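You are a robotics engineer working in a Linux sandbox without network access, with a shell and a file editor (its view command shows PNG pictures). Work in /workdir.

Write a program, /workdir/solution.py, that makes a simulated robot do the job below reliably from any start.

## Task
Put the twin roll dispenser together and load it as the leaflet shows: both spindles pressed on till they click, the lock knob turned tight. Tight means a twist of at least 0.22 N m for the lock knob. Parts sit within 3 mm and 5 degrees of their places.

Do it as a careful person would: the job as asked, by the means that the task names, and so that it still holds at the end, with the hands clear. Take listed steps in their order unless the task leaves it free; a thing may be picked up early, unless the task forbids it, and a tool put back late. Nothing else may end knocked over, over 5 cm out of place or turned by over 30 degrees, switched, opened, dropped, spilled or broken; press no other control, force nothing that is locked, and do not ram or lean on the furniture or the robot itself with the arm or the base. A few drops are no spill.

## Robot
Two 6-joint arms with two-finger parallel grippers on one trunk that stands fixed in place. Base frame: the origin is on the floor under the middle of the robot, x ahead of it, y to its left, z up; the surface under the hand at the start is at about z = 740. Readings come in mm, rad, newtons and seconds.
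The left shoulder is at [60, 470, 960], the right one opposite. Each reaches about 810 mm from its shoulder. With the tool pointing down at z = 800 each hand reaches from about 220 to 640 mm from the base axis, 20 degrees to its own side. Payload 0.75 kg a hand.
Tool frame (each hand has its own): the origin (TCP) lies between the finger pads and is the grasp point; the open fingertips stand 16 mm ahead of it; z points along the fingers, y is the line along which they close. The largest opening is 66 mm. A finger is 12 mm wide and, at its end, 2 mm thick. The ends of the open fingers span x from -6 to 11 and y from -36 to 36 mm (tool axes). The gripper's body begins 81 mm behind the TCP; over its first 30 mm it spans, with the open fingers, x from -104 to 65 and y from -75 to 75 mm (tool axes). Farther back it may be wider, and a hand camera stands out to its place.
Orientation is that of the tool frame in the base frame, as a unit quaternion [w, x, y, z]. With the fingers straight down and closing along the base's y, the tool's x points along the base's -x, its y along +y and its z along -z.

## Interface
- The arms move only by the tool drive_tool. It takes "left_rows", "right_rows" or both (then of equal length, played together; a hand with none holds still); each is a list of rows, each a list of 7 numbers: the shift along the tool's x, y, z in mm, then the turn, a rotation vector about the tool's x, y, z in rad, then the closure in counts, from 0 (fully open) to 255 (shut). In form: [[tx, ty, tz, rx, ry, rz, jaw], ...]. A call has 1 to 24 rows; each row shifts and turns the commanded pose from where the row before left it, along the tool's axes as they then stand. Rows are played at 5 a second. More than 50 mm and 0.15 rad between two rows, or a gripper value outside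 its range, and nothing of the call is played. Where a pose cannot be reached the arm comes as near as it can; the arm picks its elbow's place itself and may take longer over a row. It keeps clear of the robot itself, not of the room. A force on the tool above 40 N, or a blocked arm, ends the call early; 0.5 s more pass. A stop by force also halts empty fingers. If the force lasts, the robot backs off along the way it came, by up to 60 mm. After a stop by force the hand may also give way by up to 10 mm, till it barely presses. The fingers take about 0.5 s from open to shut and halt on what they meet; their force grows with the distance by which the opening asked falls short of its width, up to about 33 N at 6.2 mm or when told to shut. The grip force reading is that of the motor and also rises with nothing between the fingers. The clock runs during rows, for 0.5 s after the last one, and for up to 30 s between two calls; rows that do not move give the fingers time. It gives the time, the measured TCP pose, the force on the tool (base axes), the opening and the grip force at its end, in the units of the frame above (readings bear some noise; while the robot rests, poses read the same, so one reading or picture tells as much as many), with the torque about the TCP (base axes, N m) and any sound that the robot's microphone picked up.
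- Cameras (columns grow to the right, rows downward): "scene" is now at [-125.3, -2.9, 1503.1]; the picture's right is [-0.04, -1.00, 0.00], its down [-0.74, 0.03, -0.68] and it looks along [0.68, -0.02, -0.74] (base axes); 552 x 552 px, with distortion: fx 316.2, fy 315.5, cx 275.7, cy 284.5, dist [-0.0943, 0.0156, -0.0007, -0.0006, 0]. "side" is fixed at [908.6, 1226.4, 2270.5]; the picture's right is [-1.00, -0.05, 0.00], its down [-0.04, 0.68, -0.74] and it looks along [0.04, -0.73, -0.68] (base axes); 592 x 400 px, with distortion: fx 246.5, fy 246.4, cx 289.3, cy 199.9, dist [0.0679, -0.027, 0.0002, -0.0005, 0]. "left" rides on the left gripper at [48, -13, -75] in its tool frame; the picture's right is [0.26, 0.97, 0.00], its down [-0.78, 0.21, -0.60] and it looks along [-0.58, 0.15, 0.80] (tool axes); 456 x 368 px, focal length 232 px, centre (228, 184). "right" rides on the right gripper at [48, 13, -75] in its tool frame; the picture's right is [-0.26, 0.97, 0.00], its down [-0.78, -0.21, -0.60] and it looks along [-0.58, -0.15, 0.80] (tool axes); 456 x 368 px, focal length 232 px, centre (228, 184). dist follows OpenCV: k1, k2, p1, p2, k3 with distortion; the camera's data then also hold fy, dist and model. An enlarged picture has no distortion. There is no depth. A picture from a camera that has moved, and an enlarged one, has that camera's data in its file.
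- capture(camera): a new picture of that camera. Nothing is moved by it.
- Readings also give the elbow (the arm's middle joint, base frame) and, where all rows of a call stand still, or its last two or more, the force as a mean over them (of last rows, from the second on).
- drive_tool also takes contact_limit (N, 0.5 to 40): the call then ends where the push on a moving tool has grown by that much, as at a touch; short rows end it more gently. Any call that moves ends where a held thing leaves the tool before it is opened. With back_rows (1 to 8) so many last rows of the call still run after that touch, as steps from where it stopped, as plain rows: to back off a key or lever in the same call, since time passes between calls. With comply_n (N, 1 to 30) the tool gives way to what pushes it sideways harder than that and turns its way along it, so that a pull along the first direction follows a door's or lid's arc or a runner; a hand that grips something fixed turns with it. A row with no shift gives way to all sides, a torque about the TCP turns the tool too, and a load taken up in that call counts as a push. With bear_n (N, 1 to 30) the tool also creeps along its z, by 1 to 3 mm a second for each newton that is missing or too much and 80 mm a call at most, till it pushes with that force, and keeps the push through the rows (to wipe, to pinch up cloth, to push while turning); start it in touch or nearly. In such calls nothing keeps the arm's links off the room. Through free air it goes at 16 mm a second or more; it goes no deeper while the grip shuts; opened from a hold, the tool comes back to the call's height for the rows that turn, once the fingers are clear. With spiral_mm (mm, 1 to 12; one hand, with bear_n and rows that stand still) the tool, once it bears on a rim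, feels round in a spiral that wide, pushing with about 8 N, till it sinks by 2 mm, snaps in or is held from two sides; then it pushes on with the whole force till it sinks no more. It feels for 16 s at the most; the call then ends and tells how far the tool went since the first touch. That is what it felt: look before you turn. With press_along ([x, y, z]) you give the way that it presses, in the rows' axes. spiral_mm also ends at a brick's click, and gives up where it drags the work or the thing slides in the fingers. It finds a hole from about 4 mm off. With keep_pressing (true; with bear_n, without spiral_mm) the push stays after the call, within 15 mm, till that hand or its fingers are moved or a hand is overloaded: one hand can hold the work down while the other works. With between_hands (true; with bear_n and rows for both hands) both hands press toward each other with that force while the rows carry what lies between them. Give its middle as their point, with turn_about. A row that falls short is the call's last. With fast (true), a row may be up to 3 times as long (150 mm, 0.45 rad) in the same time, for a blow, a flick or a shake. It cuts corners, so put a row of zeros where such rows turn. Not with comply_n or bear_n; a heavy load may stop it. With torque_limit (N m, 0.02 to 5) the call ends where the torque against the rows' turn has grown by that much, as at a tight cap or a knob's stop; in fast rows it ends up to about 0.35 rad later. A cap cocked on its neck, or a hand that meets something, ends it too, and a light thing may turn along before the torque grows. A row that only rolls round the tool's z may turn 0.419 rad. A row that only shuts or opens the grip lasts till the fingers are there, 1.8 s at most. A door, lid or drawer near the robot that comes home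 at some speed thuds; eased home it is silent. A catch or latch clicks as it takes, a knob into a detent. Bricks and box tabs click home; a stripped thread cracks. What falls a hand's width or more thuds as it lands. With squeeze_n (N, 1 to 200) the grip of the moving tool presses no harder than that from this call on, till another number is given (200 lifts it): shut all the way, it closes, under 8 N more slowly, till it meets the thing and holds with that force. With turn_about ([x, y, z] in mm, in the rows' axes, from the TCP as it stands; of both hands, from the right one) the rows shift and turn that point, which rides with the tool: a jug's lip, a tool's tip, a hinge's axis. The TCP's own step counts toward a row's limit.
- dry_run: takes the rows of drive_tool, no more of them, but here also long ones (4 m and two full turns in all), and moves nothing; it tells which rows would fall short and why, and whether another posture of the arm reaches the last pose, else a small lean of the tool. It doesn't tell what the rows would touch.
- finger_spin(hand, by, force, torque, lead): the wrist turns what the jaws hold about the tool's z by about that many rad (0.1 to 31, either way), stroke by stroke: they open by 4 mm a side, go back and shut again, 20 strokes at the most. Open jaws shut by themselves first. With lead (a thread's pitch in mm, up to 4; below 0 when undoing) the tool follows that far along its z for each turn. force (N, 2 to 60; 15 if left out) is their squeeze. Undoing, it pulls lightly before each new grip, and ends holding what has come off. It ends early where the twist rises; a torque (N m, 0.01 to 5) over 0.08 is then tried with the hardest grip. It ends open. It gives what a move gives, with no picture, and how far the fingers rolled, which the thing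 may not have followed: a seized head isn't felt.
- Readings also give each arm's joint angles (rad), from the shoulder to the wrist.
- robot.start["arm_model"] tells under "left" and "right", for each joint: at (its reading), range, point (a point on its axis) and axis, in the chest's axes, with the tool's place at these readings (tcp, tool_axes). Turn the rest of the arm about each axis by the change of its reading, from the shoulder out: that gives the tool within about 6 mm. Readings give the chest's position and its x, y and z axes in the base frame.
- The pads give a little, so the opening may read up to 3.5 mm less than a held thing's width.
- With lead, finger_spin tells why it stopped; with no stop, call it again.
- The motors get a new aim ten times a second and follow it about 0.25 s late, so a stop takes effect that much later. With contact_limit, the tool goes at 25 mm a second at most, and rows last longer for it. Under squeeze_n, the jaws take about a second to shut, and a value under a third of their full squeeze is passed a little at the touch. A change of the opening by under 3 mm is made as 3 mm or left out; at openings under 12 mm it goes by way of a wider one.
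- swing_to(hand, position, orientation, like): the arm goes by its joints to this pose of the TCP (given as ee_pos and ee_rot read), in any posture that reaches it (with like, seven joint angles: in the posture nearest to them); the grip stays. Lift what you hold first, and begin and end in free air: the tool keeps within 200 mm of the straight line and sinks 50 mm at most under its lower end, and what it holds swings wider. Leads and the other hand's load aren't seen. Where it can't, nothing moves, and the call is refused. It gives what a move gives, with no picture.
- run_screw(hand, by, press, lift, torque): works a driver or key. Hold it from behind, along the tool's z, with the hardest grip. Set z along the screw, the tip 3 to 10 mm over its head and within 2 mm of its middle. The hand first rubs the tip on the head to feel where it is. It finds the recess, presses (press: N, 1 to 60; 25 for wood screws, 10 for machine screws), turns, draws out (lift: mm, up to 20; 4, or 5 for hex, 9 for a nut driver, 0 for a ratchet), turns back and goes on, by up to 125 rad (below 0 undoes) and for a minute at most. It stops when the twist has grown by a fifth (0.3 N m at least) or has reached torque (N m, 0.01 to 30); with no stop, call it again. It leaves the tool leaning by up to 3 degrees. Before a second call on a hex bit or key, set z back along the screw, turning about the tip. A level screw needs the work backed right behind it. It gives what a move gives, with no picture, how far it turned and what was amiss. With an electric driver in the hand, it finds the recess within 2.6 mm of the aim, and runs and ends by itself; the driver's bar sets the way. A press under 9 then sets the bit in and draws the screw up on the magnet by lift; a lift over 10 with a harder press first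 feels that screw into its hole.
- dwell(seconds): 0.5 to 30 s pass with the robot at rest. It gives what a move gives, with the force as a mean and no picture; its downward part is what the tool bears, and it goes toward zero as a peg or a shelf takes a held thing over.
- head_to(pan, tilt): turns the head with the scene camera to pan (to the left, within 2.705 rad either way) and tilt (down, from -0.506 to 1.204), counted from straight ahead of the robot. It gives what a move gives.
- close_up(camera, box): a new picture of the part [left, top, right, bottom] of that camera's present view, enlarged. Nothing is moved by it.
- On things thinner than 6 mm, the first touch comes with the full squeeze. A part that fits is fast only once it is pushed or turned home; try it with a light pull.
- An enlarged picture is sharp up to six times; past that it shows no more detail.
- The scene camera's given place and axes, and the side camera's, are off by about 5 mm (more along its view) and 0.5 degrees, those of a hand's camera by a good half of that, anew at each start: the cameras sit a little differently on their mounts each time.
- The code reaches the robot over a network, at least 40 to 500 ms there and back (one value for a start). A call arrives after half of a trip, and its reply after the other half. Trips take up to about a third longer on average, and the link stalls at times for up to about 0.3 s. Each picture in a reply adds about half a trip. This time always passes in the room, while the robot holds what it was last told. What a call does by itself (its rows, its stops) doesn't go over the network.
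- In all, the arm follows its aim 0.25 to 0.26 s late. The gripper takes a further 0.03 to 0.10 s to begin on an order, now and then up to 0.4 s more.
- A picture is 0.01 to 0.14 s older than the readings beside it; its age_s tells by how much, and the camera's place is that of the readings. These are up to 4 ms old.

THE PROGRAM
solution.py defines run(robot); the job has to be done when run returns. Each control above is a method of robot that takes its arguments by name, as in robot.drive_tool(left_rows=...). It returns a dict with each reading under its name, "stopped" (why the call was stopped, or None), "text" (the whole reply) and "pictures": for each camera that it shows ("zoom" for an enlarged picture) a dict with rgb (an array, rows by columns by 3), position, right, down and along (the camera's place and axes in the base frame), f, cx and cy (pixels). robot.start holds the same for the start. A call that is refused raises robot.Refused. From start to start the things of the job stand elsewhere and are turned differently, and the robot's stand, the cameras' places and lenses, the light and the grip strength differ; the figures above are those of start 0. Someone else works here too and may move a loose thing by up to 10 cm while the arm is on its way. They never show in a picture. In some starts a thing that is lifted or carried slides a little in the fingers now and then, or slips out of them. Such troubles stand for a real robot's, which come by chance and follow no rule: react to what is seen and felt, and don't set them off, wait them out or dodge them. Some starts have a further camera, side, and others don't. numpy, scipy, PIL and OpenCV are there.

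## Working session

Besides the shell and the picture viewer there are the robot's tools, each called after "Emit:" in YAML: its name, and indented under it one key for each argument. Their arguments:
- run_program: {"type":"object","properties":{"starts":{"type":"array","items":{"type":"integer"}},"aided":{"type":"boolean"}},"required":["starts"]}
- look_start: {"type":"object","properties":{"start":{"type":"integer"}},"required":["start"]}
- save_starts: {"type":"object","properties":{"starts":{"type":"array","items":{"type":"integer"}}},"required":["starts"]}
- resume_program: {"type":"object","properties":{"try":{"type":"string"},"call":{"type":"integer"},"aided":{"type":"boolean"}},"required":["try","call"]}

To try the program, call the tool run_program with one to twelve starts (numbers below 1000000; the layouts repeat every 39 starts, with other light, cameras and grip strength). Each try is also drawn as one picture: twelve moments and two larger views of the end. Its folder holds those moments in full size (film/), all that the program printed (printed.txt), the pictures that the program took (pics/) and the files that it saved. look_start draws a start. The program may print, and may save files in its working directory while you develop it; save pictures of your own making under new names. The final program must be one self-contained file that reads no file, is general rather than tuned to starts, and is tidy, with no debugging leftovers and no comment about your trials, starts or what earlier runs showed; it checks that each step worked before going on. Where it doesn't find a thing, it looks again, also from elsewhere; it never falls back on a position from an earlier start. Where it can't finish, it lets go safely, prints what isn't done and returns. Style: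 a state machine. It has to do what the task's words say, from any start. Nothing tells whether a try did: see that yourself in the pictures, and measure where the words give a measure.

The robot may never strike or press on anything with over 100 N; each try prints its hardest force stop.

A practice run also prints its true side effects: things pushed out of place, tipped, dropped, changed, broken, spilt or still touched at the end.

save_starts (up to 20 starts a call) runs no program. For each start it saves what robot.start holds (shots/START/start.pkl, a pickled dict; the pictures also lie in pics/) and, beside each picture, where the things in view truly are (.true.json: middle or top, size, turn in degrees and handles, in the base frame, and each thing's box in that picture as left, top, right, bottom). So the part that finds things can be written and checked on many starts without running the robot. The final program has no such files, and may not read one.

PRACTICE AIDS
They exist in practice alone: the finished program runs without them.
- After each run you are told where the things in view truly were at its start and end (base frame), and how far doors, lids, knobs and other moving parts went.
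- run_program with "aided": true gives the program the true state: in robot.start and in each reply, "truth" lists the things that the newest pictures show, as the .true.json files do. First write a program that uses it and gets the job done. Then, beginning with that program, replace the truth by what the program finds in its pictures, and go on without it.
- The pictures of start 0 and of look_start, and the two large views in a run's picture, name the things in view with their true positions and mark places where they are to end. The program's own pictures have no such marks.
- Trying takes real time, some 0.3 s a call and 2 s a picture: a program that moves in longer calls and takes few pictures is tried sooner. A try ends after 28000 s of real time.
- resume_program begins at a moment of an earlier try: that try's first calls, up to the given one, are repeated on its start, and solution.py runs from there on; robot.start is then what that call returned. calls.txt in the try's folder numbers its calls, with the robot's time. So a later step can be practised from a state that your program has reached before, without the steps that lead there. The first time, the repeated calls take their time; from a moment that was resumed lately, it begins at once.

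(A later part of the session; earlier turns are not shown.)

```bash
cd /workdir; cat src/60_plan.py
```

```text
# ----------------------------------------------------------------- planning

@dataclass
class Handling:
    """How a kind of part is held.

    One of the spots (in the part's frame) is brought to one of the contacts (in the
    tool frame) with the fingers leaning by one of the pitches (degrees). They come
    and go with the opening, and hold the width with the squeeze (N).
    """
    spots: list
    contacts: list
    pitches: range
    width: float
    opening: float
    squeeze: float = 200.0


HANDLING = {
    PLATE: Handling([(0, 0, 131)], [(4, 0, 7)], range(-20, 56, 15), 8, 36),
    SPINDLE: Handling([(0, 0, z) for z in (20, 70, 84)], [(4, 0, 4)], range(-45, 56, 10), 36, 62),
    RING: Handling([(0, 0, 8)], [(4, 0, 9.5)], range(-30, 41, 10), 56, 66),
    ROLL: Handling([(0, 0, 80), (0, 0, 90)], [(4, -36, 5), (4, 36, 5)], range(-30, 31, 15), 30, 46, 8),
    SHUTTER: Handling([(x, 0, 80) for x in (-28, 28)], [(4, 0, 8)], range(-40, 41, 10), 4, 12),
    COVER: Handling([(0, 0, 123)], [(4, 0, 10)], range(-30, 41, 10), 42, 60),
    KNOB: Handling([(0, 0, 15)], [(0, 0, 7)], range(-40, 41, 20), 33, 46),
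}
PICK_HOVER = 50.0
FARTHEST = 690.0
CLEARING = 2.0
PARKED = np.array([-0.78, -0.39, 1.9, 0.0, 1.63, 0.0])


@dataclass(eq=False)
class Seat:
    """A part's place in the plate's frame.

    A hand serves it up to reach from its shoulder. The part starts to go in
    at mouth above it, and may be let go from drop above it.
    """
    shape: Shape
    pose: np.ndarray
    reach: float
    mouth: float
    drop: float = 0.0
    part: Thing = None

    def goals(self):
        """The poses in the plate's frame in which a part fills this seat."""
        period = self.shape.period if self.shape in (SHUTTER, COVER) else 15 * DEG
        return self.pose @ turn(Z, np.arange(0, 2 * np.pi - 0.01, period))


def leaflet():
    """The seats in the order in which they are filled."""
    pegs = (-PEG_X, PEG_X)
    return [*(Seat(SPINDLE, shift(x, 0, FLOOR), 690, 16) for x in pegs),
            *(Seat(RING, shift(x, 0, FLOOR), 670, 104, 30) for x in pegs),
            *(Seat(ROLL, shift(x, 0, FLOOR + 10), 585, 94, 36) for x in pegs),
            Seat(SHUTTER, shift(*SLOT), 570, 13.6),
            Seat(COVER, shift(z=FLOOR), 640, POST_TOP - FLOOR),
            Seat(KNOB, shift(z=FLOOR + 131), 570, 8)]


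@dataclass(eq=False)
class Move:
    """A hand takes a thing by a grip (the tool's pose in the thing's frame) to a goal.

    With a seat the goal is in the plate's frame; without one it is a spot on the bench.
    The hand lets go from rise above the goal.
    """
    cost: float
    hand: Hand
    thing: Thing
    grip: np.ndarray
    goal: np.ndarray
    rise: float
    seat: Seat = None

    @property
    def hover(self):
        return self.seat.mouth + 7 if self.seat else 22.0


@functools.cache
def hand_points(width):
    return skin(gripper_bodies(width), 11)


def distance_from(side, poses):
    return length(poses[..., :2, 3] - shoulder(side)[:2])


def grips_for(thing):
    """Tool poses in a thing's frame by which it can be taken as it stands."""
    way, pose = HANDLING[thing.shape], thing.pose
    if lies(pose):
        skews = np.add.outer((0, 180), (-28, -14, 0, 14, 28)).reshape(-1, 1) * DEG
        facings = turn(Z, np.arctan2(pose[1, 2], pose[0, 2]) + skews) @ turn(X, np.array([-15, 0, 15]) * DEG)
    else:
        facings = turn(Z, heading(pose) + np.arange(0, 360, {SHUTTER: 180, KNOB: 60}.get(thing.shape, 15)) * DEG)
    attitudes = (facings.reshape(-1, 1, 4, 4) @ pointing(0, np.array(way.pitches) * DEG)).reshape(-1, 4, 4)
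    tools = np.concatenate([shift(*spot) @ attitudes @ shift(*-np.array(contact))
                            for spot in carry(pose, np.array(way.spots)) for contact in way.contacts])
    tips = carry(tools, np.array([[x, side * (way.opening / 2 + 2), 16] for x in (-2, 10) for side in (-1, 1)]))
    back = np.maximum(TABLE + 1.5 - tips[..., 2].min(1), 0) / -tools[:, 2, 2]
    grips = (inverse(pose) @ tools @ shift(z=-back))[way.contacts[0][2] + back < 13.5]
    if thing.shape is ROLL:
        # Upright fingers go deep into the core; leaning ones would meet its rim there.
        grips = grips[(lean(grips) > 174 * DEG) == (grips[:, 2, 3] < 88)]
    if thing.shape is SPINDLE:
        points = carry(grips, hand_points(way.opening))
        beside = (points[..., 2] > -3) & (points[..., 2] < SPINDLE.high[2] + 3)
        grips = grips[~(beside & (length(points[..., :2]) < SPINDLE.high[0] + 2.5)).any(1)]
    return grips


def grip_costs(shape, grips, seated):
    """What speaks against some grips, for a part that goes to its seat or that is only put down."""
    if shape is SPINDLE:
        skew, off_middle = abs(grips[:, 2, 1]), abs(grips[:, 2, 3] - 70)
        return np.where(seated & ((skew > 0.12) | (off_middle > 25)), np.inf, 6 * skew + off_middle / 30)
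    if shape in (ROLL, KNOB):
        return np.where(lean(grips) > 174 * DEG, 0, np.inf if seated else 1)
    return 0.5 * grips[:, 0, 1] ** 2 * (shape is COVER)


def platform_depth(hand, tools, points):
    """How deep the robot takes its gripper to be in its platform; it goes by its own readings."""
    return KEEP_OUT.depth(tool_pose(hand.side, hand.rig.calibration.joints(hand.side, tools)), points)


def levelled(poses, share):
    """Tool poses turned about the wrist, so that on its way from the first to the last the load tilts no more than it must."""
    upward = unit(np.outer(1 - share, poses[0, 2, :3]) + np.outer(share, poses[-1, 2, :3]))
    upward = np.einsum("nij,nj->ni", poses[:, :3, :3], upward)
    righting = unit(np.cross(upward, (0, 0, 1))) * np.arccos(upward[:, 2:].clip(-1, 1))
    wrists = poses @ shift(z=-HAND)
    wrists[:, :3, :3] = Rotation.from_rotvec(righting).as_matrix() @ wrists[:, :3, :3]
    return wrists @ shift(z=HAND)


def arch_over(hand, poses, points, near, wide):
    """Raise a crossing until some points clear the near relief and, as far as the arm reaches, are well above the wide one.

    Gives the way up, across and down, the clearance that it lacks, and whether it is sound.
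    """
    steps = np.arange(len(poses))
    slope = 10 * np.maximum(abs(steps - steps[:, None]) - 1, 0)
    ends = poses[[0, -1]]
    stretches = length(hand.wrists(shift(z=near.depth(ends, points).clip(0) + 12) @ ends)).clip(575, 601)
    stretches = np.interp(steps / steps[-1], (0, 0.4, 0.6, 1), (stretches[0], 575, 575, stretches[1]))

    def arch(need):
        lift = (need.clip(0, 300) - slope).max(1)
        return np.minimum(np.maximum.accumulate(lift), np.maximum.accumulate(lift[::-1])[::-1])

    def raised(heights, at=steps):
        """Joint angles and poses that the arm takes to raise some poses, and how far it strays from the vertical."""
        aims = shift(z=heights) @ poses[at]
        q = hand.joints(aims, stretches[at])
        tools = hand.rig.calibration.tool(hand.side, q)
        return q, tools, length(tools[..., :3, 3] - aims[..., :3, 3]) + 300 * length(tools[..., :3, 2] - aims[..., :3, 2])

    ladder = np.arange(0, 240, 8.0)
    ceiling = np.r_[0, ladder][(raised(ladder[:, None])[2] < 60).cumprod(0).sum(0)]
    lift = least = wanted = np.zeros(len(poses))
    for again in range(3):
        _, tools, stray = raised(lift)
        if stray.max() > 1 or not again:
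            touching = np.maximum(near.depth(tools, points) + 1.3 * near.margin,
                                  platform_depth(hand, tools, hand_points(hand.OPENING)) + 8)
            least, wanted = np.maximum([least, wanted], [arch(lift + touching), arch(lift + wide.depth(tools, points) + 32)])
            lift = np.maximum(least, np.minimum(wanted, (ceiling + slope).min(1)))
    up, down = (np.r_[np.linspace(0, height, int(height / 16) + 2), height] for height in lift[[0, -1]])
    q, path, stray = raised(np.r_[up, lift[::3], down[::-1]], np.r_[[0] * len(up), steps[::3], [-1] * len(down)])
    sound = (within_limits(q, 0.08).all() and abs(np.diff(q, axis=0)).max() < 0.45 and stray.max() < 80
             and (near.depth(path[stray > 5], points) < 0).all())
    return path, np.maximum(wanted - lift, 0).mean() + stray.mean() / 8, sound


def route(hand, start, end, points, near, wide):
    """Tool poses from start to end that take some points over a relief, and whether that way is sound."""
    first, last = hand.joints(np.array([start, end]))
    rows = int((abs(last - first) / (0.045, 0.08, 0.08, 0.1, 0.1, 0.1)).max()) + 4
    share = (1 - np.cos(np.linspace(0, np.pi, 3 * rows + 1))) / 2
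    ways = []
    for level, tuck in itertools.product((True, False), (0, 0.3, 0.6)):
        bulge = np.outer(np.sin(np.pi * share), (0, -tuck, tuck, 0, 0, 0))
        poses = hand.rig.calibration.tool(hand.side, first + np.outer(share, last - first) + bulge)
        path, lack, sound = arch_over(hand, levelled(poses, share) if level else poses, points, near, wide)
        ways.append((not sound, not level if sound else level, lack + 5 * tuck, path))
        if sound and lack < 1.5 or tuck == 0.6 and not min(way[0] for way in ways):
            break
    flawed, *_, path = min(ways, key=lambda way: way[:3])
    return path, not flawed


class Planner:
    """Finds moves for one thing among all the others."""

    def __init__(self, rig, bench, thing):
        self.rig, self.bench, self.thing = rig, bench, thing
        self.tight, self.near, self.wide = (bench.relief(margin, thing) for margin in (3, 9, 21))
        self.points = hand_points(HANDLING[thing.shape].opening)
        if thing.carrier:
            self.grips, self.picking = inverse(thing.local)[None], {thing.carrier: np.zeros(1)}
        else:
            grips = grips_for(thing)
            variety = thing.mishaps * np.random.default_rng(thing.mishaps).random(len(grips))
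            picking = {hand: self.effort(hand, thing.pose @ grips, variety, PICK_HOVER)[0] for hand in rig.hands.values()}
            usable = np.isfinite(list(picking.values())).any(0)
            self.grips = grips[usable]
            self.picking = {hand: cost[usable] for hand, cost in picking.items() if np.isfinite(cost).any()}

    def strain(self, hand, tools, hover):
        joints = self.rig.calibration.joints
        return (strain(joints(hand.side, tools)) + strain(joints(hand.side, shift(z=hover) @ tools))
                + 0.6 * (np.pi - lean(tools)) ** 2)

    def effort(self, hand, tools, cost, hover, drop=0.0):
        """Some costs plus what it takes to reach tool poses, and how far above each the hand has to stop."""
        cost = cost + np.zeros(tools.shape[:-2])
        cost[np.isfinite(cost)] += self.strain(hand, tools[np.isfinite(cost)], hover)
        tried = np.isfinite(cost) & (cost <= np.sort(cost, axis=None)[:1200][-1])
        rise, crowded = np.full(cost.shape, np.inf), np.zeros(cost.shape)
        rise[tried] = np.maximum(self.tight.depth(tools[tried], self.points) + 1, 0)
        clear = rise <= drop
        clear[clear] = platform_depth(hand, tools[clear], self.points) < 0
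        crowded[clear] = self.near.depth(tools[clear], self.points) > rise[clear]
        return np.where(clear, cost + rise / 25 + crowded, np.inf), rise

    def moves(self, goals, goal_costs, seat=None):
        """The best few moves of each hand to one of the goals."""
        frame = self.bench.one(PLATE).pose if seat else UPRIGHT
        hover, drop = (seat.mouth + 10, seat.drop) if seat else (PICK_HOVER, 0)
        for hand, picking in self.picking.items() if len(goals) else ():
            cost = goal_costs[:, None] + picking + grip_costs(self.thing.shape, self.grips, bool(seat))
            if self.thing.shape is ROLL:
                # A roll swings round to leaning fingers, so its goal has to be in reach of upright ones too.
                cost[np.ix_(distance_from(hand.side, frame @ goals) > 560, lean(self.grips) < 174 * DEG)] = np.inf
            cost, rise = self.effort(hand, frame @ goals[:, None] @ self.grips, cost, hover, drop)
            for i in np.argsort(cost.min(1))[:12]:
                for j in np.argsort(cost[i])[:2]:
                    if np.isfinite(cost[i, j]):
                        yield Move(cost[i, j], hand, self.thing, self.grips[j], goals[i], rise[i, j], seat)

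    def to_seats(self, seats):
        return [move for seat in seats for move in self.moves(seat.goals(), np.zeros(len(seat.goals())), seat)]

    def free_spots(self, yaws, room, gone=()):
        """Poses in which the thing would rest on bare wood with some room around it, once some parts are gone."""
        rest = self.thing.shape.rests[0]
        x, y = np.mgrid[240:640:15, -660:661:15].reshape(2, -1, 1)
        spots = (shift(x, y, TABLE) @ turn(Z, yaws)).reshape(-1, 4, 4)
        free = cv2.erode(np.uint8(self.bench.bare), disc(6 / CELL)) > 0
        free &= self.bench.relief(room, self.thing, *gone).heights <= TABLE
        rim = cv2.convexHull(np.float32(carry(rest, self.thing.shape.points)[:, :2]))[:, 0]
        rim = along_loop(np.pad(rim, ((0, 0), (0, 1))), 20)[0]
        for scale in (0, 0.33, 0.67, 1):
            centred = rim.mean(0) + scale * (rim - rim.mean(0))
            spots = spots[Relief.lookup(free, carry(spots, centred)).all(1)]
        return spots @ rest

    def crowding(self, spots, room, gone=()):
        return self.bench.relief(room, self.thing, *gone).depth(spots, self.thing.shape.points[::3]) > 5

    def to_stopover(self, seats, station):
        """Moves that put the thing down where a hand can take it on to a seat of the plate at a station."""
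        shape = self.thing.shape
        if shape is SHUTTER or not self.picking:
            return []
        grips = grips_for(Thing(shape, shift(z=TABLE) @ shape.rests[0]))
        goals = station @ np.concatenate([seat.goals() for seat in seats])
        fitting = {hand: self.effort(hand, goals[:, None] @ grips, grip_costs(shape, grips, True),
                                     seats[0].mouth + 10, seats[0].drop)[0].min(0) for hand in self.rig.hands.values()}
        fitting = {hand: cost for hand, cost in fitting.items() if np.isfinite(cost).any()}
        spots = self.free_spots(np.arange(0, 360, 30) * DEG, 15)
        for hands in (self.picking, fitting):
            spots = spots[sum((distance_from(hand.side, spots) < FARTHEST for hand in hands), np.zeros(len(spots))) > 0]
        spots = spots[~in_the_way(shape, spots, station, 12)]
        spots = np.random.default_rng(0).permutation(spots)[:400]
        onward = np.full(len(spots), np.inf)
        for hand, cost in fitting.items():
            tools = spots[:, None] @ grips[np.isfinite(cost)]
            onward = np.minimum(onward, (cost[np.isfinite(cost)] + self.strain(hand, tools, PICK_HOVER)).min(1))
        onward += self.crowding(spots, 36) + in_the_way(shape, spots, station, 60)
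        return list(self.moves(spots, onward + 3))

    def aside(self, parts):
        """Moves that put the thing down well away from some parts."""
        if self.thing.shape is SHUTTER:
            return []
        spots = np.random.default_rng(0).permutation(self.free_spots(np.arange(0, 360, 30) * DEG, 21))[:400]
        nearest = np.min([length(spots[:, :3, 3] - thing.middle) for thing in (*parts, self.bench.one(PLATE))], 0)
        return list(self.moves(spots, np.maximum(400 - nearest, 0) / 50 + self.crowding(spots, 45)))

    def to_station(self, seats, limit, movable):
        """Moves that bring the plate to where its remoteness and the clearing of that spot cost less than a limit."""
        plate = self.thing
        spots = self.free_spots(heading(plate.pose) + np.arange(-180, 180, 10) * DEG, 15, movable)
        costs = remoteness(self.bench, seats, spots)
        spots, costs = spots[costs < limit], costs[costs < limit]
        costs += sum(CLEARING * in_the_way(part.shape, part.pose, spots) for part in movable)
        spots, costs = spots[costs < limit], costs[costs < limit]
        costs += abs(wrap(heading(spots) - heading(plate.pose))) + length(spots[:, :3, 3] - plate.pose[:3, 3]) / 400
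        costs += 1.5 * self.crowding(spots, 30, movable) + 1.0 * self.crowding(spots, 60, movable)
        best = np.argsort(costs)
        best = np.r_[best[:150], best[150::len(best) // 300 + 1]]
        return list(self.moves(spots[best], costs[best]))

    def carrying(self, move, start):
        """The route by which a move carries its thing from a tool pose to above its goal."""
        frame = self.bench.one(PLATE).pose if move.seat else UPRIGHT
        points = carry(inverse(self.thing.pose @ move.grip), skin(self.bench.with_riders(self.thing), 16))
        return route(move.hand, start, shift(z=move.hover) @ frame @ move.goal @ move.grip,
                     np.vstack([self.points, points]), self.near, self.wide)

    def works(self, move):
        """Whether the hand gets to the thing, and with it to the goal."""
        pick = self.thing.pose @ move.grip
        parked = self.rig.calibration.tool(move.hand.side, PARKED)
        return self.carrying(move, pick)[1] and (self.thing.carrier or route(
            move.hand, parked, shift(z=PICK_HOVER) @ pick, self.points, self.near, self.wide)[1])


def in_the_way(shape, poses, stations, room=0.0):
    """Whether a part would be under the plate at a station, or too near it to be picked up later."""
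    points = carry(inverse(stations) @ poses, shape.points[::len(shape.points) // 24 + 1])
    gap = (abs(points[..., :2]) - PLATE.high[:2]).max(-1).min(-1)
    return gap < room + (70 if shape is KNOB else 18)


def remoteness(bench, seats, plate_poses):
    """How hard it would be to fill some seats with the plate at these poses.

    The plate can be moved again between the loading and the closing, so the closing
    counts no more than such a move while the loading is still to be done.
    """
    loading = closing = 0
    for seat in seats:
        costs = []
        for side in SIDES:
            far = np.mean([distance_from(side, part.pose) > FARTHEST for part in bench.loose(seat.shape)] or [0])
            beyond = distance_from(side, plate_poses @ seat.pose) - seat.reach
            costs.append((np.maximum(beyond + 60, 0) / 45) ** 2 + 20 * (beyond > 0)
                         + far * {SHUTTER: 100, ROLL: 40, KNOB: 20, COVER: 10}.get(seat.shape, 4))
        if seat.shape in (SHUTTER, COVER, KNOB):
            closing = closing + np.minimum(*costs)
        else:
            loading = loading + np.minimum(*costs)
    return closing if seats[0].shape in (SHUTTER, COVER, KNOB) else loading + np.minimum(closing, 12 + closing / 40)


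@contextlib.contextmanager
def supposing(thing, local, carrier=None):
    """Plan as if a thing stood somewhere else."""
    before, thing.carrier, thing.local = (thing.carrier, thing.local), carrier, local
    yield
    thing.carrier, thing.local = before


def first_that_works(options, sequel=None, tries=8):
    """The cheapest of some (move, planner) pairs that works and after which the sequel finds a way on."""
    for move, planner in sorted(options, key=lambda option: option[0].cost):
        if not planner.works(move):
            continue
        if move.seat or not sequel:
            return move
        with supposing(move.thing, move.goal):
            goes_on = sequel(move.thing)
        tries -= 1
        if goes_on or not tries:
            return move if goes_on else None
    return None


class Strategy:
    """Chooses the next move toward filling the empty seats in their order.

    The plate is brought to a station that both hands reach well; small parts that lie there
    are put aside first. Then each part goes to its seat, by a stopover if it needs another grip.
    """

    def __init__(self, rig, bench, empty):
        self.rig, self.bench, self.empty = rig, bench, empty
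        self.plate, self.shape = bench.one(PLATE), empty[0].shape

    def seats(self, shape):
        return [seat for seat in self.empty if seat.shape is shape]

    def next_move(self):
        held = next((thing for thing in self.bench.things if isinstance(thing.carrier, Hand)), None)
        if held:
            return self.going_on(held)
        parts = self.bench.loose(self.shape)
        if self.shape is KNOB:
            return self.fitting(parts) or self.making_room(parts)
        movable = [part for shape in (SPINDLE, RING, ROLL, KNOB) for part in self.bench.loose(shape)]
        riders = sum(thing.carrier is self.plate for thing in self.bench.things)
        move = self.shifting_plate(remoteness(self.bench, self.empty, self.plate.pose) - 3 - riders, movable)
        if self.shape is COVER and not move and not self.knob_follows():
            move = (self.clearing(self.bench.one(KNOB), self.plate.pose, lambda _: self.knob_follows())
                    or self.shifting_plate(np.inf, movable, lambda _: self.fitting(parts) and self.knob_follows()))
        return (move or self.fitting(parts) or self.making_room(parts)
                or self.shifting_plate(np.inf, movable, lambda _: self.fitting(parts)))

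    def going_on(self, held):
        """The best move for a part that is in the hand; after repeated mishaps it is put down for a new grip."""
        if held is self.plate:
            move = self.shifting_plate(np.inf, [])
        else:
            fits = held.shape is self.shape and (held.mishaps < 2 or held.shape is SHUTTER)
            move = fits and self.fitting([held]) or self.clearing(held, self.plate.pose)
        planner = Planner(self.rig, self.bench, held)
        return move or first_that_works([(move, planner) for move in planner.aside([])])

    def knob_follows(self):
        """Whether the knob can still be fitted once the cover is on and the plate cannot be moved any more."""
        with supposing(self.bench.one(COVER), self.empty[0].pose, self.plate):
            return not self.bench.one(KNOB) or Strategy(self.rig, self.bench, self.empty[1:]).next_move()

    def fitting(self, parts, stopovers=True):
        """The best move for one of some parts toward its seat."""
        seats, planners = self.seats(self.shape), [Planner(self.rig, self.bench, part) for part in parts]
        options = [(move, planner) for planner in planners for move in planner.to_seats(seats)]
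        move = first_that_works(options)
        if stopovers and (not move or move.cost > 4.5):
            options += [(move, planner) for planner in planners for move in planner.to_stopover(seats, self.plate.pose)]
            move = first_that_works(options, lambda part: self.fitting([part], False))
        return move

    def clearing(self, part, station, sequel=None):
        """A move that takes a part out of the way of the plate at a station."""
        planner = Planner(self.rig, self.bench, part)
        moves = planner.to_stopover(self.seats(part.shape), station)
        return first_that_works([(move, planner) for move in moves], sequel, 3)

    def making_room(self, parts):
        """A move of a neighbour after which one of some parts can be fitted."""
        others = [thing for thing in self.bench.things
                  if thing.shape is not self.shape and self.seats(thing.shape) and not thing.carrier]
        for thing in sorted(others, key=lambda thing: min(length(thing.middle - part.middle) for part in parts))[:3]:
            planner = Planner(self.rig, self.bench, thing)
            options = [(move, planner) for move in planner.aside(parts)]
            if move := first_that_works(options, lambda _: self.fitting(parts), 2):
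                return move
        return None

    def shifting_plate(self, limit, movable, sequel=None):
        """A move of the plate to a station that costs less than a limit, or of a part that lies there."""
        planner = Planner(self.rig, self.bench, self.plate)
        moves = planner.to_station(self.empty, limit, movable) if limit > 0 else []
        for move in sorted(moves, key=lambda move: move.cost)[:24:2]:
            blockers = [part for part in movable if in_the_way(part.shape, part.pose, move.goal)]
            if not first_that_works([(move, planner)], None if blockers else sequel):
                continue
            if not blockers:
                return move
            if all(clearings := [self.clearing(part, move.goal) for part in blockers]):
                return min(clearings, key=lambda clearing: clearing.cost)
        return None
```

```bash
cd /workdir; cat src/45_vision.py src/50_bench.py
```

```text
# ------------------------------------------------------------------- vision

# Colours as ln(red / green), ln(blue / green) and ln(brightness), each counted
# from that of the wood: the mean, then the spread.
COLOURS = (
    ("wood", (0, 0, -0.1), (0.05, 0.08, 0.4)),
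    ("shade", (0.08, -0.12, -0.5), (0.08, 0.14, 0.4)),
    (PLATE, (-0.18, 0.25, 0.4), (0.04, 0.06, 0.28)),
    (SPINDLE, (-0.21, 0.32, -0.2), (0.05, 0.07, 0.28)),
    (RING, (0.55, -0.4, 0.0), (0.15, 0.25, 0.45)),
    (ROLL, (-0.04, 0.29, 0.3), (0.06, 0.06, 0.35)),
    (SHUTTER, (0.03, -0.85, 0.0), (0.1, 0.2, 0.45)),
    (SHUTTER, (-0.04, -0.35, 0.35), (0.06, 0.15, 0.2)),
    (BLOCK, (0.15, -0.25, -0.2), (0.07, 0.12, 0.35)),
    (COVER, (-0.55, 0.6, 0.0), (0.18, 0.15, 0.4)),
    (KNOB, (-0.14, 0.27, -1.1), (0.08, 0.1, 0.35)),
)
SURE = 0.5
ON_BENCH = np.array([20, 20, 0, 0, 0, 0.3])
ON_PEG = np.array([0.5, 0.5, 5, 0.01, 0.01, 0.005])
ON_POST = np.array([2, 2, 2, 0, 0, 0.1])
IN_HAND = np.array([3, 0.5, 3, 0.01, 0.08, 0.01])


def tones(rgb):
    level = np.log(rgb.astype(np.float32) + 4)
    return np.dstack([np.minimum(level[..., 0] - level[..., 1], 0.9),
                      np.maximum(level[..., 2] - level[..., 1], -1.3),
                      np.log(rgb.mean(2, dtype=np.float32) + 4)])


def sort_colours(view, wood_tones):
    """Give a view the chance of each colour at each pixel. wood_tones keeps each camera's wood."""
    rgb = cv2.GaussianBlur(view.rgb, (0, 0), 0.8)
    tone, wood = tones(rgb), looks_wooden(rgb)
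    if wood.mean() > 0.15 or view.camera not in wood_tones:
        wood_tones[view.camera] = np.percentile(tone[wood], (50, 70), axis=0)[(0, 0, 1), (0, 1, 2)] - (0, 0, 0.05)
    tone -= wood_tones[view.camera]
    chances = {}
    for key, mean, spread in COLOURS:
        distance = np.square((tone - np.float32(mean)) / np.float32(spread)).sum(2)
        chances[key] = chances.get(key, 0) + (1 + distance / 6) ** -5
    total = sum(chances.values()) + 1e-3
    view.colours = {key: value / total for key, value in chances.items()}
    view.colours[PLATE] += 0.8 * view.colours[SPINDLE]
    view.colours[SPINDLE] += 0.45 * view.colours[KNOB]
    return view


def sample(view, image, points):
    """An image's values where a grid of points shows."""
    pixels = view.project(points).astype(np.float32)
    return cv2.remap(image, pixels[..., 0], pixels[..., 1], cv2.INTER_LINEAR, borderMode=cv2.BORDER_REPLICATE)


def first_hit(view, bodies, points):
    """How far in front of each point its line of sight meets a body; -inf if it meets none."""
    rays = unit(points - view.eye)
    entry = np.full(len(points), np.inf)
    for pose, solid in bodies:
        entry = np.minimum(entry, solid.entry((view.eye - pose[:3, 3]) @ pose[:3, :3], rays @ pose[:3, :3]))
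    return length(points - view.eye) - entry


def silhouette(view, bodies):
    mask = np.zeros(view.size[::-1], np.uint8)
    for pose, solid in bodies:
        pixels = np.clip(view.project(carry(pose, solid.points)), -1e4, 1e4)
        cv2.fillConvexPoly(mask, cv2.convexHull(pixels.round().astype(np.int32)), 1)
    return mask


def outline(view, thing, hiding=(), spacing=2.0):
    """Points on a thing's visible edges, the way out of it across the line of sight, and which are of holes."""
    loops = []
    for pose, solid in thing.bodies:
        corners = carry(pose, solid.points)
        rays = unit(corners - view.eye)
        ahead = unit(rays.mean(0))
        across = unit(np.cross(ahead, [0.3, 0.5, 0.8]))
        flat = rays @ np.c_[across, np.cross(ahead, across)] / np.maximum(rays @ ahead, 0.02)[:, None]
        loops.append((corners[cv2.convexHull(np.float32(flat * 500), returnPoints=False)[:, 0]], False))
    for hole in thing.shape.holes:
        mouth = carry(thing.pose, hole)
        if unit(np.cross(mouth[1] - mouth[0], mouth[2] - mouth[1])) @ unit(view.eye - mouth[0]) > 0.3:
            loops.append((mouth, True))
    parts = [(*along_loop(loop, spacing), hole) for loop, hole in loops]
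    points, directions = (np.vstack([part[i] for part in parts]) for i in (0, 1))
    holes = np.concatenate([np.full(len(part[0]), part[2]) for part in parts])
    outward = unit(np.cross(directions, points - view.eye))
    own = first_hit(view, thing.bodies, points + outward * ~holes[:, None])
    keep = np.where(holes, own < 1, np.isinf(own)) & (view.local(points)[:, 2] > 20)
    keep &= view.shows(view.project(points), 3)
    hiding = [*hiding, *((thing.pose @ pose, solid) for pose, solid in thing.companions)]
    for step in (-1.5, 1.5):
        keep[keep] = first_hit(view, hiding, points[keep] + step * outward[keep]) < 1
    return points[keep], outward[keep], holes[keep]


def find_edges(view, shape, points, outward, holes, reach):
    """How far out the true edge lies from each outline point, and how clear it is (0 to 1)."""
    pixel = np.median(view.local(points)[:, 2]) / view.f
    step = max(pixel / 2, reach / 20)
    rim = int(np.ceil(max(2 * pixel, reach / 4, 0.8) / step))
    count = int(np.ceil(reach / step)) + rim
    offsets = np.arange(-count, count + 1) * step
    lines = points[:, None] + offsets[:, None] * outward[:, None]
    aside = unit(np.cross(outward, points - view.eye))[:, None] * max(pixel, 0.6)
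    image = view.rgb.astype(np.float32)
    colour = sum(sample(view, image, lines + side * aside) for side in (-1, 0, 1)) / 3
    colour = gaussian_filter1d(colour, 1.2, axis=1)
    own = gaussian_filter1d(sample(view, view.colours[shape], lines), rim / 3, axis=1)
    here, inside, outside = slice(rim, -rim), slice(0, -2 * rim), slice(2 * rim, None)
    slope = length(np.gradient(colour, axis=1))[:, here]
    level = colour.mean(2) + 20
    contrast = length(colour[:, inside] - colour[:, outside]) / (level[:, inside] + level[:, outside])
    fitting = np.where(holes[:, None], np.clip(3 * np.log(level[:, inside] / level[:, outside]), 0, 1),
                       (0.2 + own[:, inside]) * (1.2 - own[:, outside]) / 1.44)
    peaks = (slope >= np.roll(slope, 1, 1)) & (slope >= np.roll(slope, -1, 1))
    merit = (peaks * np.sqrt(slope) * fitting * np.exp(-(offsets[here] / reach) ** 2))[:, 1:-1]
    row, best = np.arange(len(points)), merit.argmax(1) + 1
    fine = np.clip(peak_offset(*(slope[row, best + k] for k in (-1, 0, 1))), -0.5, 0.5)
    clear = np.minimum(contrast[row, best] / 0.15, 1) * np.minimum(2 * fitting[row, best], 1) * peaks[row, best]
    return offsets[here][best] + fine * step, clear, np.full(len(points), np.hypot(0.25, 0.4 * pixel))


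def fit(thing, views, hiding, spread, frame=None, reaches=(8, 4, 2, 1.5)):
    """Move a thing until its outline lies on the edges in the views.

    spread tells how far it may be shifted and turned in the axes of frame (by
    default the base axes at its middle). Gives the share of the visible outline
    that lies on an edge, and that outline's length.
    """
    frame = shift(*thing.middle) if frame is None else frame
    moved, before = np.zeros(6), thing.pose
    for reach in reaches:
        rows, found = [], []
        for view in views:
            points, outward, holes = outline(view, thing, hiding)
            if len(points) >= 5:
                found.append(find_edges(view, thing.shape, points, outward, holes, reach))
                normals = outward @ frame[:3, :3]
                rows.append(np.c_[normals, np.cross(carry(inverse(frame), points), normals)] * spread)
        if not rows:
            return 0.0, 0.0
        rows, (misses, clear, noise) = np.vstack(rows), np.hstack(found)
        step = np.zeros(6)
        for scale in (2, 1, 0.5, 0.25, 0.25):
            left = (misses - rows @ step) / np.maximum(scale * reach, 1.5 * noise)
            weight = 0.15 * clear / (noise * (1 + left ** 2)) ** 2
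            step = np.linalg.solve(rows.T * weight @ rows + np.eye(6), rows.T * weight @ misses - moved)
        moved += step
        thing.pose = frame @ nudge(step * spread) @ inverse(frame) @ thing.pose
    if not thing.shape.period:
        thing.pose = thing.pose @ turn(Z, -heading(inverse(before) @ thing.pose))
    on_edge = abs(misses - rows @ step) < 2.2 * noise
    return float((np.minimum(2 * clear, 1) * on_edge).mean()), 2.0 * len(misses)


def likeness(views, thing, hiding):
    """How well colours and dark holes bear out a thing's outline: 1 at best, 0 for no sign of it."""
    marks = []
    for view in views:
        points, outward, holes = outline(view, thing, hiding)
        if len(points):
            pairs = points[:, None] + outward[:, None] * np.array([[-1.7], [2.2]])
            own = sample(view, view.colours[thing.shape], pairs)
            level = np.log(sample(view, view.rgb, pairs).mean(2) + 10)
            marks += [(own[:, 0] - own[:, 1])[~holes], np.clip(4 * (level[:, 0] - level[:, 1]), 0, 1)[holes]]
    return float(np.concatenate(marks).mean()) if marks else 0.0


def guesses(view, shape, companions, seed):
    """For each way of resting, the thing near a seed point that the colours suit best."""
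    size = shape.high - shape.low
    margin = np.clip(size[:2].max() / 14, 3, 10)
    steps = np.arange(-size[:2].max() / 3 - 8, size[:2].max() / 3 + 8, margin * 0.8)
    shifts = np.stack(np.meshgrid(steps, steps, [0]), -1).reshape(-1, 3)
    colour = cv2.GaussianBlur(view.colours[shape], (0, 0), 0.3 * margin * view.f / length(seed - view.eye))
    for rest in shape.rests:
        period = shape.period if abs(rest[2, 2]) > 0.5 else 2 * np.pi
        middle = carry(rest, shape.middle[None])[0]
        place = hit_level(view.eye, seed - view.eye, TABLE + min(middle[2], 10 if shape is PLATE else 60))
        ranked = []
        for yaw in np.arange(0, period + 1e-3, 2.4 * margin / size.max()):
            thing = Thing(shape, shift(*place[:2], TABLE) @ turn(Z, yaw) @ rest, companions)
            points, outward, holes = outline(view, thing, spacing=size.max() / 16)
            if (~holes).sum() > 8:
                inside, outside = (sample(view, colour, (points + side * margin * outward)[~holes] + shifts[:, None])
                                   for side in (-0.7, 0.7))
                scores = (inside - outside).mean(1)
                thing.pose = shift(*shifts[scores.argmax()]) @ thing.pose
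                ranked.append((scores.max(), thing))
        if ranked:
            yield max(ranked, key=lambda entry: entry[0])[1]


def half_turn(thing):
    pivot = shift(*thing.middle)
    return Thing(thing.shape, pivot @ turn(Z, np.pi) @ inverse(pivot) @ thing.pose, thing.companions)


def two_ways(thing):
    """Whether a thing differs from itself turned by half on the bench."""
    return thing.shape.period > np.pi or lies(thing.pose)


def judge(thing, views, hiding, spread=ON_BENCH, **options):
    """Fit a thing to the views; gives how sure it is to be there (0 to 1), or None if too little of it shows."""
    support, seen = fit(thing, views, hiding, spread, **options)
    if seen < 0.5 * length(thing.shape.high - thing.shape.low):
        return None
    return (support + likeness(views, thing, hiding)) / 2


def find(view, shape, known, hiding, region, companions=()):
    """Look in a region (a mask) of a view for one more thing of a shape; gives it or None."""
    taken = silhouette(view, hiding + bodies_of(thing for thing in known if thing.shape is not PLATE))
    mask = np.uint8((view.colours[shape] > 0.5) & region & (cv2.dilate(taken, np.ones((5, 5))) == 0))
    hiding = hiding + bodies_of(known)
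    radius = length(shape.high - shape.low) / 2
    best, best_score = None, SURE
    for _ in range(8):
        depth = cv2.distanceTransform(np.pad(mask, 1), cv2.DIST_L2, 3)[1:-1, 1:-1]
        if depth.max() < 2.5 or best_score > 0.7:
            break
        peak = np.array(np.unravel_index(depth.argmax(), depth.shape)[::-1])
        span = radius * view.f / view.local(hit_level(view.eye, view.rays(peak), TABLE))[2]
        core = np.argwhere(depth > 0.45 * depth.max())[:, ::-1]
        seed = core[length(core - peak) <= span].mean(0)
        for spot in (seed, peak):
            cv2.circle(mask, tuple(int(value) for value in spot), int(0.7 * span) + 3, 0, -1)
        for guess in guesses(view, shape, companions, hit_level(view.eye, view.rays(seed), TABLE)):
            for thing in [guess, half_turn(guess)] if two_ways(guess) else [guess]:
                score = judge(thing, [view], hiding, reaches=(radius / 10 + 3, 5, 3, 2)) or 0
                score *= min(1, len(outline(view, thing, hiding)[0]) / (1.2 * radius))
                if score > best_score and not any(overlap(thing, other) for other in known):
                    best, best_score = thing, score
    return best


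def overlap(one, other):
    """Whether two things on the bench would stand in each other."""
    if {one.shape, other.shape} == {SHUTTER, BLOCK}:
        return False
    hulls = [cv2.convexHull(np.float32(thing.points[:, :2])) for thing in (one, other)]
    return cv2.intersectConvexConvex(*hulls)[0] > 0.25 * min(map(cv2.contourArea, hulls))


# -------------------------------------------------------------------- bench

IN_BLOCK = [(inverse(SHUTTER.rests[0]), BLOCK.solids[0])]
IN_SLOT = np.array([6, 0.7, 0, 0.02, 0.003, 0.01])
PARTS = (COVER, ROLL, ROLL, SHUTTER, PLATE, SPINDLE, SPINDLE, RING, RING, KNOB)
CELL = 3.0


def disc(radius):
    return cv2.getStructuringElement(cv2.MORPH_ELLIPSE, (2 * int(radius) + 1,) * 2)


class Relief:
    """Heights over the bench, widened by a margin."""

    SHAPE = tuple(int(size / CELL) for size in BenchMap.SHAPE)

    def __init__(self, ground, bodies, margin):
        heights = ground
        for pose, solid in bodies:
            points = carry(pose, solid.points)
            layer = np.zeros_like(heights)
            hull = cv2.convexHull(np.int32(16 * self.cells(points)[:, ::-1]))
            heights = np.maximum(heights, cv2.fillConvexPoly(layer, hull, float(points[:, 2].max()), shift=4))
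        self.heights, self.margin = cv2.dilate(heights, disc(margin / CELL)), margin

    @staticmethod
    def cells(points):
        return (points[..., :2] - BenchMap.ORIGIN) / CELL

    @classmethod
    def places(cls):
        return np.moveaxis(np.indices(cls.SHAPE), 0, -1) * CELL + BenchMap.ORIGIN

    @classmethod
    def lookup(cls, grid, points):
        cells = np.clip(np.rint(cls.cells(points)).astype(int), 0, np.subtract(cls.SHAPE, 1))
        return grid[cells[..., 0], cells[..., 1]]

    def depth(self, poses, points):
        """For each pose, how deep the deepest of the points that it carries lies under the relief."""
        depths = [np.zeros(0)]
        for first in range(0, len(poses), 200):
            carried = carry(poses[first:first + 200], points)
            depths.append((self.lookup(self.heights, carried) - carried[..., 2]).max(-1))
        return np.concatenate(depths)


# The robot's own platform, and the same with the gap that the robot keeps to it.
PLATFORM = np.float32(840 * (Relief.places()[..., 0] < 176))
KEEP_OUT = Relief(np.float32(850 * (Relief.places()[..., 0] < 190)), [], 0)


class Bench:
    """What stands where: the parts, the block, and the heights of all else."""

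    def __init__(self):
        self.things = []
        self.ground = np.full(Relief.SHAPE, TABLE, np.float32)
        self.top = np.zeros(Relief.SHAPE, bool)
        self.bare = np.zeros(Relief.SHAPE, bool)

    def all(self, shape):
        return [thing for thing in self.things if thing.shape is shape]

    def one(self, shape):
        return next(iter(self.all(shape)), None)

    def loose(self, shape):
        return [thing for thing in self.all(shape) if not isinstance(thing.carrier, Thing)]

    def others(self, thing):
        """Everything but a thing and what rides on it."""
        return [other for other in self.things if thing not in (other, other.carrier)]

    def with_riders(self, thing):
        return bodies_of(other for other in self.things if thing in (other, other.carrier))

    def put_down(self, thing):
        """Take a thing off its carrier and let it rest on the bench below."""
        thing.put_on(None)
        rest = thing.shape.rests[0]
        thing.pose = shift(*thing.pose[:2, 3], TABLE) @ turn(Z, heading(thing.pose @ inverse(rest))) @ rest

    def relief(self, margin, *without):
        standing = [thing for thing in self.things if not isinstance(thing.carrier, Hand)
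                    and thing not in without and thing.carrier not in without]
        return Relief(np.maximum(self.ground, PLATFORM), bodies_of(standing), margin)

    def missing(self):
        shapes = list(PARTS)
        for thing in self.things:
            if thing.shape in shapes:
                shapes.remove(thing.shape)
        return shapes

    def outline_top(self, view):
        """Find the bench's near and side edges in the map."""
        places = np.dstack([Relief.places(), np.full(Relief.SHAPE, TABLE)])
        wood, x, y = sample(view, view.colours["wood"], places) > 0.3, places[..., 0], places[..., 1]
        near = x[wood[:, abs(y[0]) < 450].mean(1) > 0.45].min()
        across = y[:, wood[abs(x[:, 0] - near - 200) < 200].mean(0) > 0.35]
        self.top = (x >= near + 6) & (y >= across.min() + 6) & (y <= across.max() - 6)

    def region(self, view):
        """Pixels of a view in which parts may show."""
        rays = view.rays(np.moveaxis(np.indices(view.size[::-1]), 0, -1)[..., ::-1])
        spots = hit_level(view.eye, rays, TABLE + 15)
        return Relief.lookup(self.top, spots) & (rays[..., 2] < -0.3) & (spots[..., 0] < 830)

    def map_the_rest(self, view, hiding):
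        """Note where the bench is bare, and how high anything unknown may be.

        What is hidden counts as bare if no part is missing and nothing unknown stands near it.
        """
        wood = sum(view.colours[key] for key in ("wood", "shade", BLOCK)) > 0.4
        known = cv2.dilate(silhouette(view, hiding + bodies_of(self.things)), disc(6)) > 0
        strange = cv2.morphologyEx(np.uint8(~wood & ~known & view.rgb.any(2)), cv2.MORPH_OPEN, disc(7))
        maybe = cv2.morphologyEx(np.uint8(strange | known), cv2.MORPH_CLOSE, disc(12))
        places = np.dstack([Relief.places(), np.full(Relief.SHAPE, TABLE)])
        standing = (sample(view, strange, places) > 0) & self.top
        hidden = sample(view, np.uint8(known), places) > 0
        if not self.missing():
            hidden &= cv2.dilate(np.uint8(standing), disc(100 / CELL)) > 0
        self.bare = ~standing & self.top & (self.bare | ~hidden)
        for thing in self.things:
            if not isinstance(thing.carrier, Hand):
                self.bare |= Relief(np.zeros_like(self.ground), thing.bodies, 9).heights > 0
        ground = np.full(Relief.SHAPE, TABLE, np.float32)
        for height in range(20, 320, 20):
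            ground[standing] = TABLE + height
            standing &= sample(view, maybe, places + [0, 0, height]) > 0
        self.ground = np.where(hidden & ~self.bare, np.maximum(self.ground, ground), ground)

    def hiding(self, thing, arms):
        return arms + bodies_of(other for other in self.things if other is not thing)

    def mark(self, thing):
        """What shows best where a thing stands: the cover once it is on the plate, else the thing itself."""
        return next((cover for cover in self.all(COVER) if cover.carrier is thing), thing)

    def track(self, thing, views, arms):
        """Refit a standing thing; gives how sure it is to be there, or None if it is hidden."""
        before = thing.pose
        if thing.shape is SHUTTER:
            block = self.one(BLOCK)
            fit(block, views, self.hiding(block, arms), ON_BENCH / 4, reaches=(5, 3, 2))
            middle = block.pose @ SHUTTER.rests[0]
            thing.pose = middle @ shift((inverse(middle) @ before)[0, 3])
            score = judge(thing, views, self.hiding(thing, arms), IN_SLOT, frame=thing.pose)
        else:
            mark = self.mark(thing)
            seen = Thing(mark.shape, mark.pose)
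            score = judge(seen, views, self.hiding(mark, arms))
            thing.pose = seen.pose @ inverse(mark.pose) @ before
        if score is None or score < SURE:
            thing.pose = before
        return score

    def find_over(self, part, views, arms, highest):
        """A part as it shows on the plate, where it is taken to be or caught up to some height above; else None."""
        hiding = [body for body in self.hiding(part, arms) if body[1] is not PLATE.solids[0]]
        fits = []
        for height in np.arange(0, highest, 9):
            seen = Thing(part.shape, shift(z=height) @ part.pose)
            fits.append(((judge(seen, views, hiding, ON_PEG) or 0) - 0.1 * bool(height), seen))
        score, seen = max(fits, key=lambda entry: entry[0])
        return seen if score > 0.35 else None

    def update(self, view, hiding):
        """Bring all that is known up to date with a map of the bench."""
        for thing in [thing for thing in self.things if not thing.carrier and thing.shape is not BLOCK]:
            score = self.track(thing, [view], hiding)
            if score is not None and score < SURE:
                if thing.shape is PLATE:
                    self.find_plate_again(view, hiding)
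                else:
                    self.things.remove(thing)
        self.search(view, hiding)
        self.map_the_rest(view, hiding)

    def find_plate_again(self, view, hiding):
        """Find the plate with all that is on it after it was shifted."""
        plate = self.one(PLATE)
        riders = [thing for thing in self.things if thing.carrier is plate]
        mark = self.mark(plate)
        companions = [(inverse(mark.pose) @ pose, solid) for pose, solid in bodies_of(riders) if mark is plate]
        found = find(view, mark.shape, self.others(plate), hiding, self.region(view), companions)
        if not found:
            raise Trouble("the back plate does not show")
        if riders and abs(wrap(heading(found.pose) - heading(mark.pose))) > np.pi / 2:
            found = half_turn(found)
        plate.pose = found.pose @ inverse(mark.pose) @ plate.pose

    def search(self, view, hiding):
        """Look in a view for the parts that are missing."""
        region = self.region(view)
        for shape in self.missing():
            thing = find(view, shape, self.things, hiding, region, IN_BLOCK if shape is SHUTTER else ())
            if thing and shape is SHUTTER:
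                self.things = self.others(self.one(BLOCK)) if self.one(BLOCK) else self.things
                self.things.append(Thing(BLOCK, thing.pose @ IN_BLOCK[0][0]))
                thing.companions = []
            if thing:
                self.things.append(thing)
```

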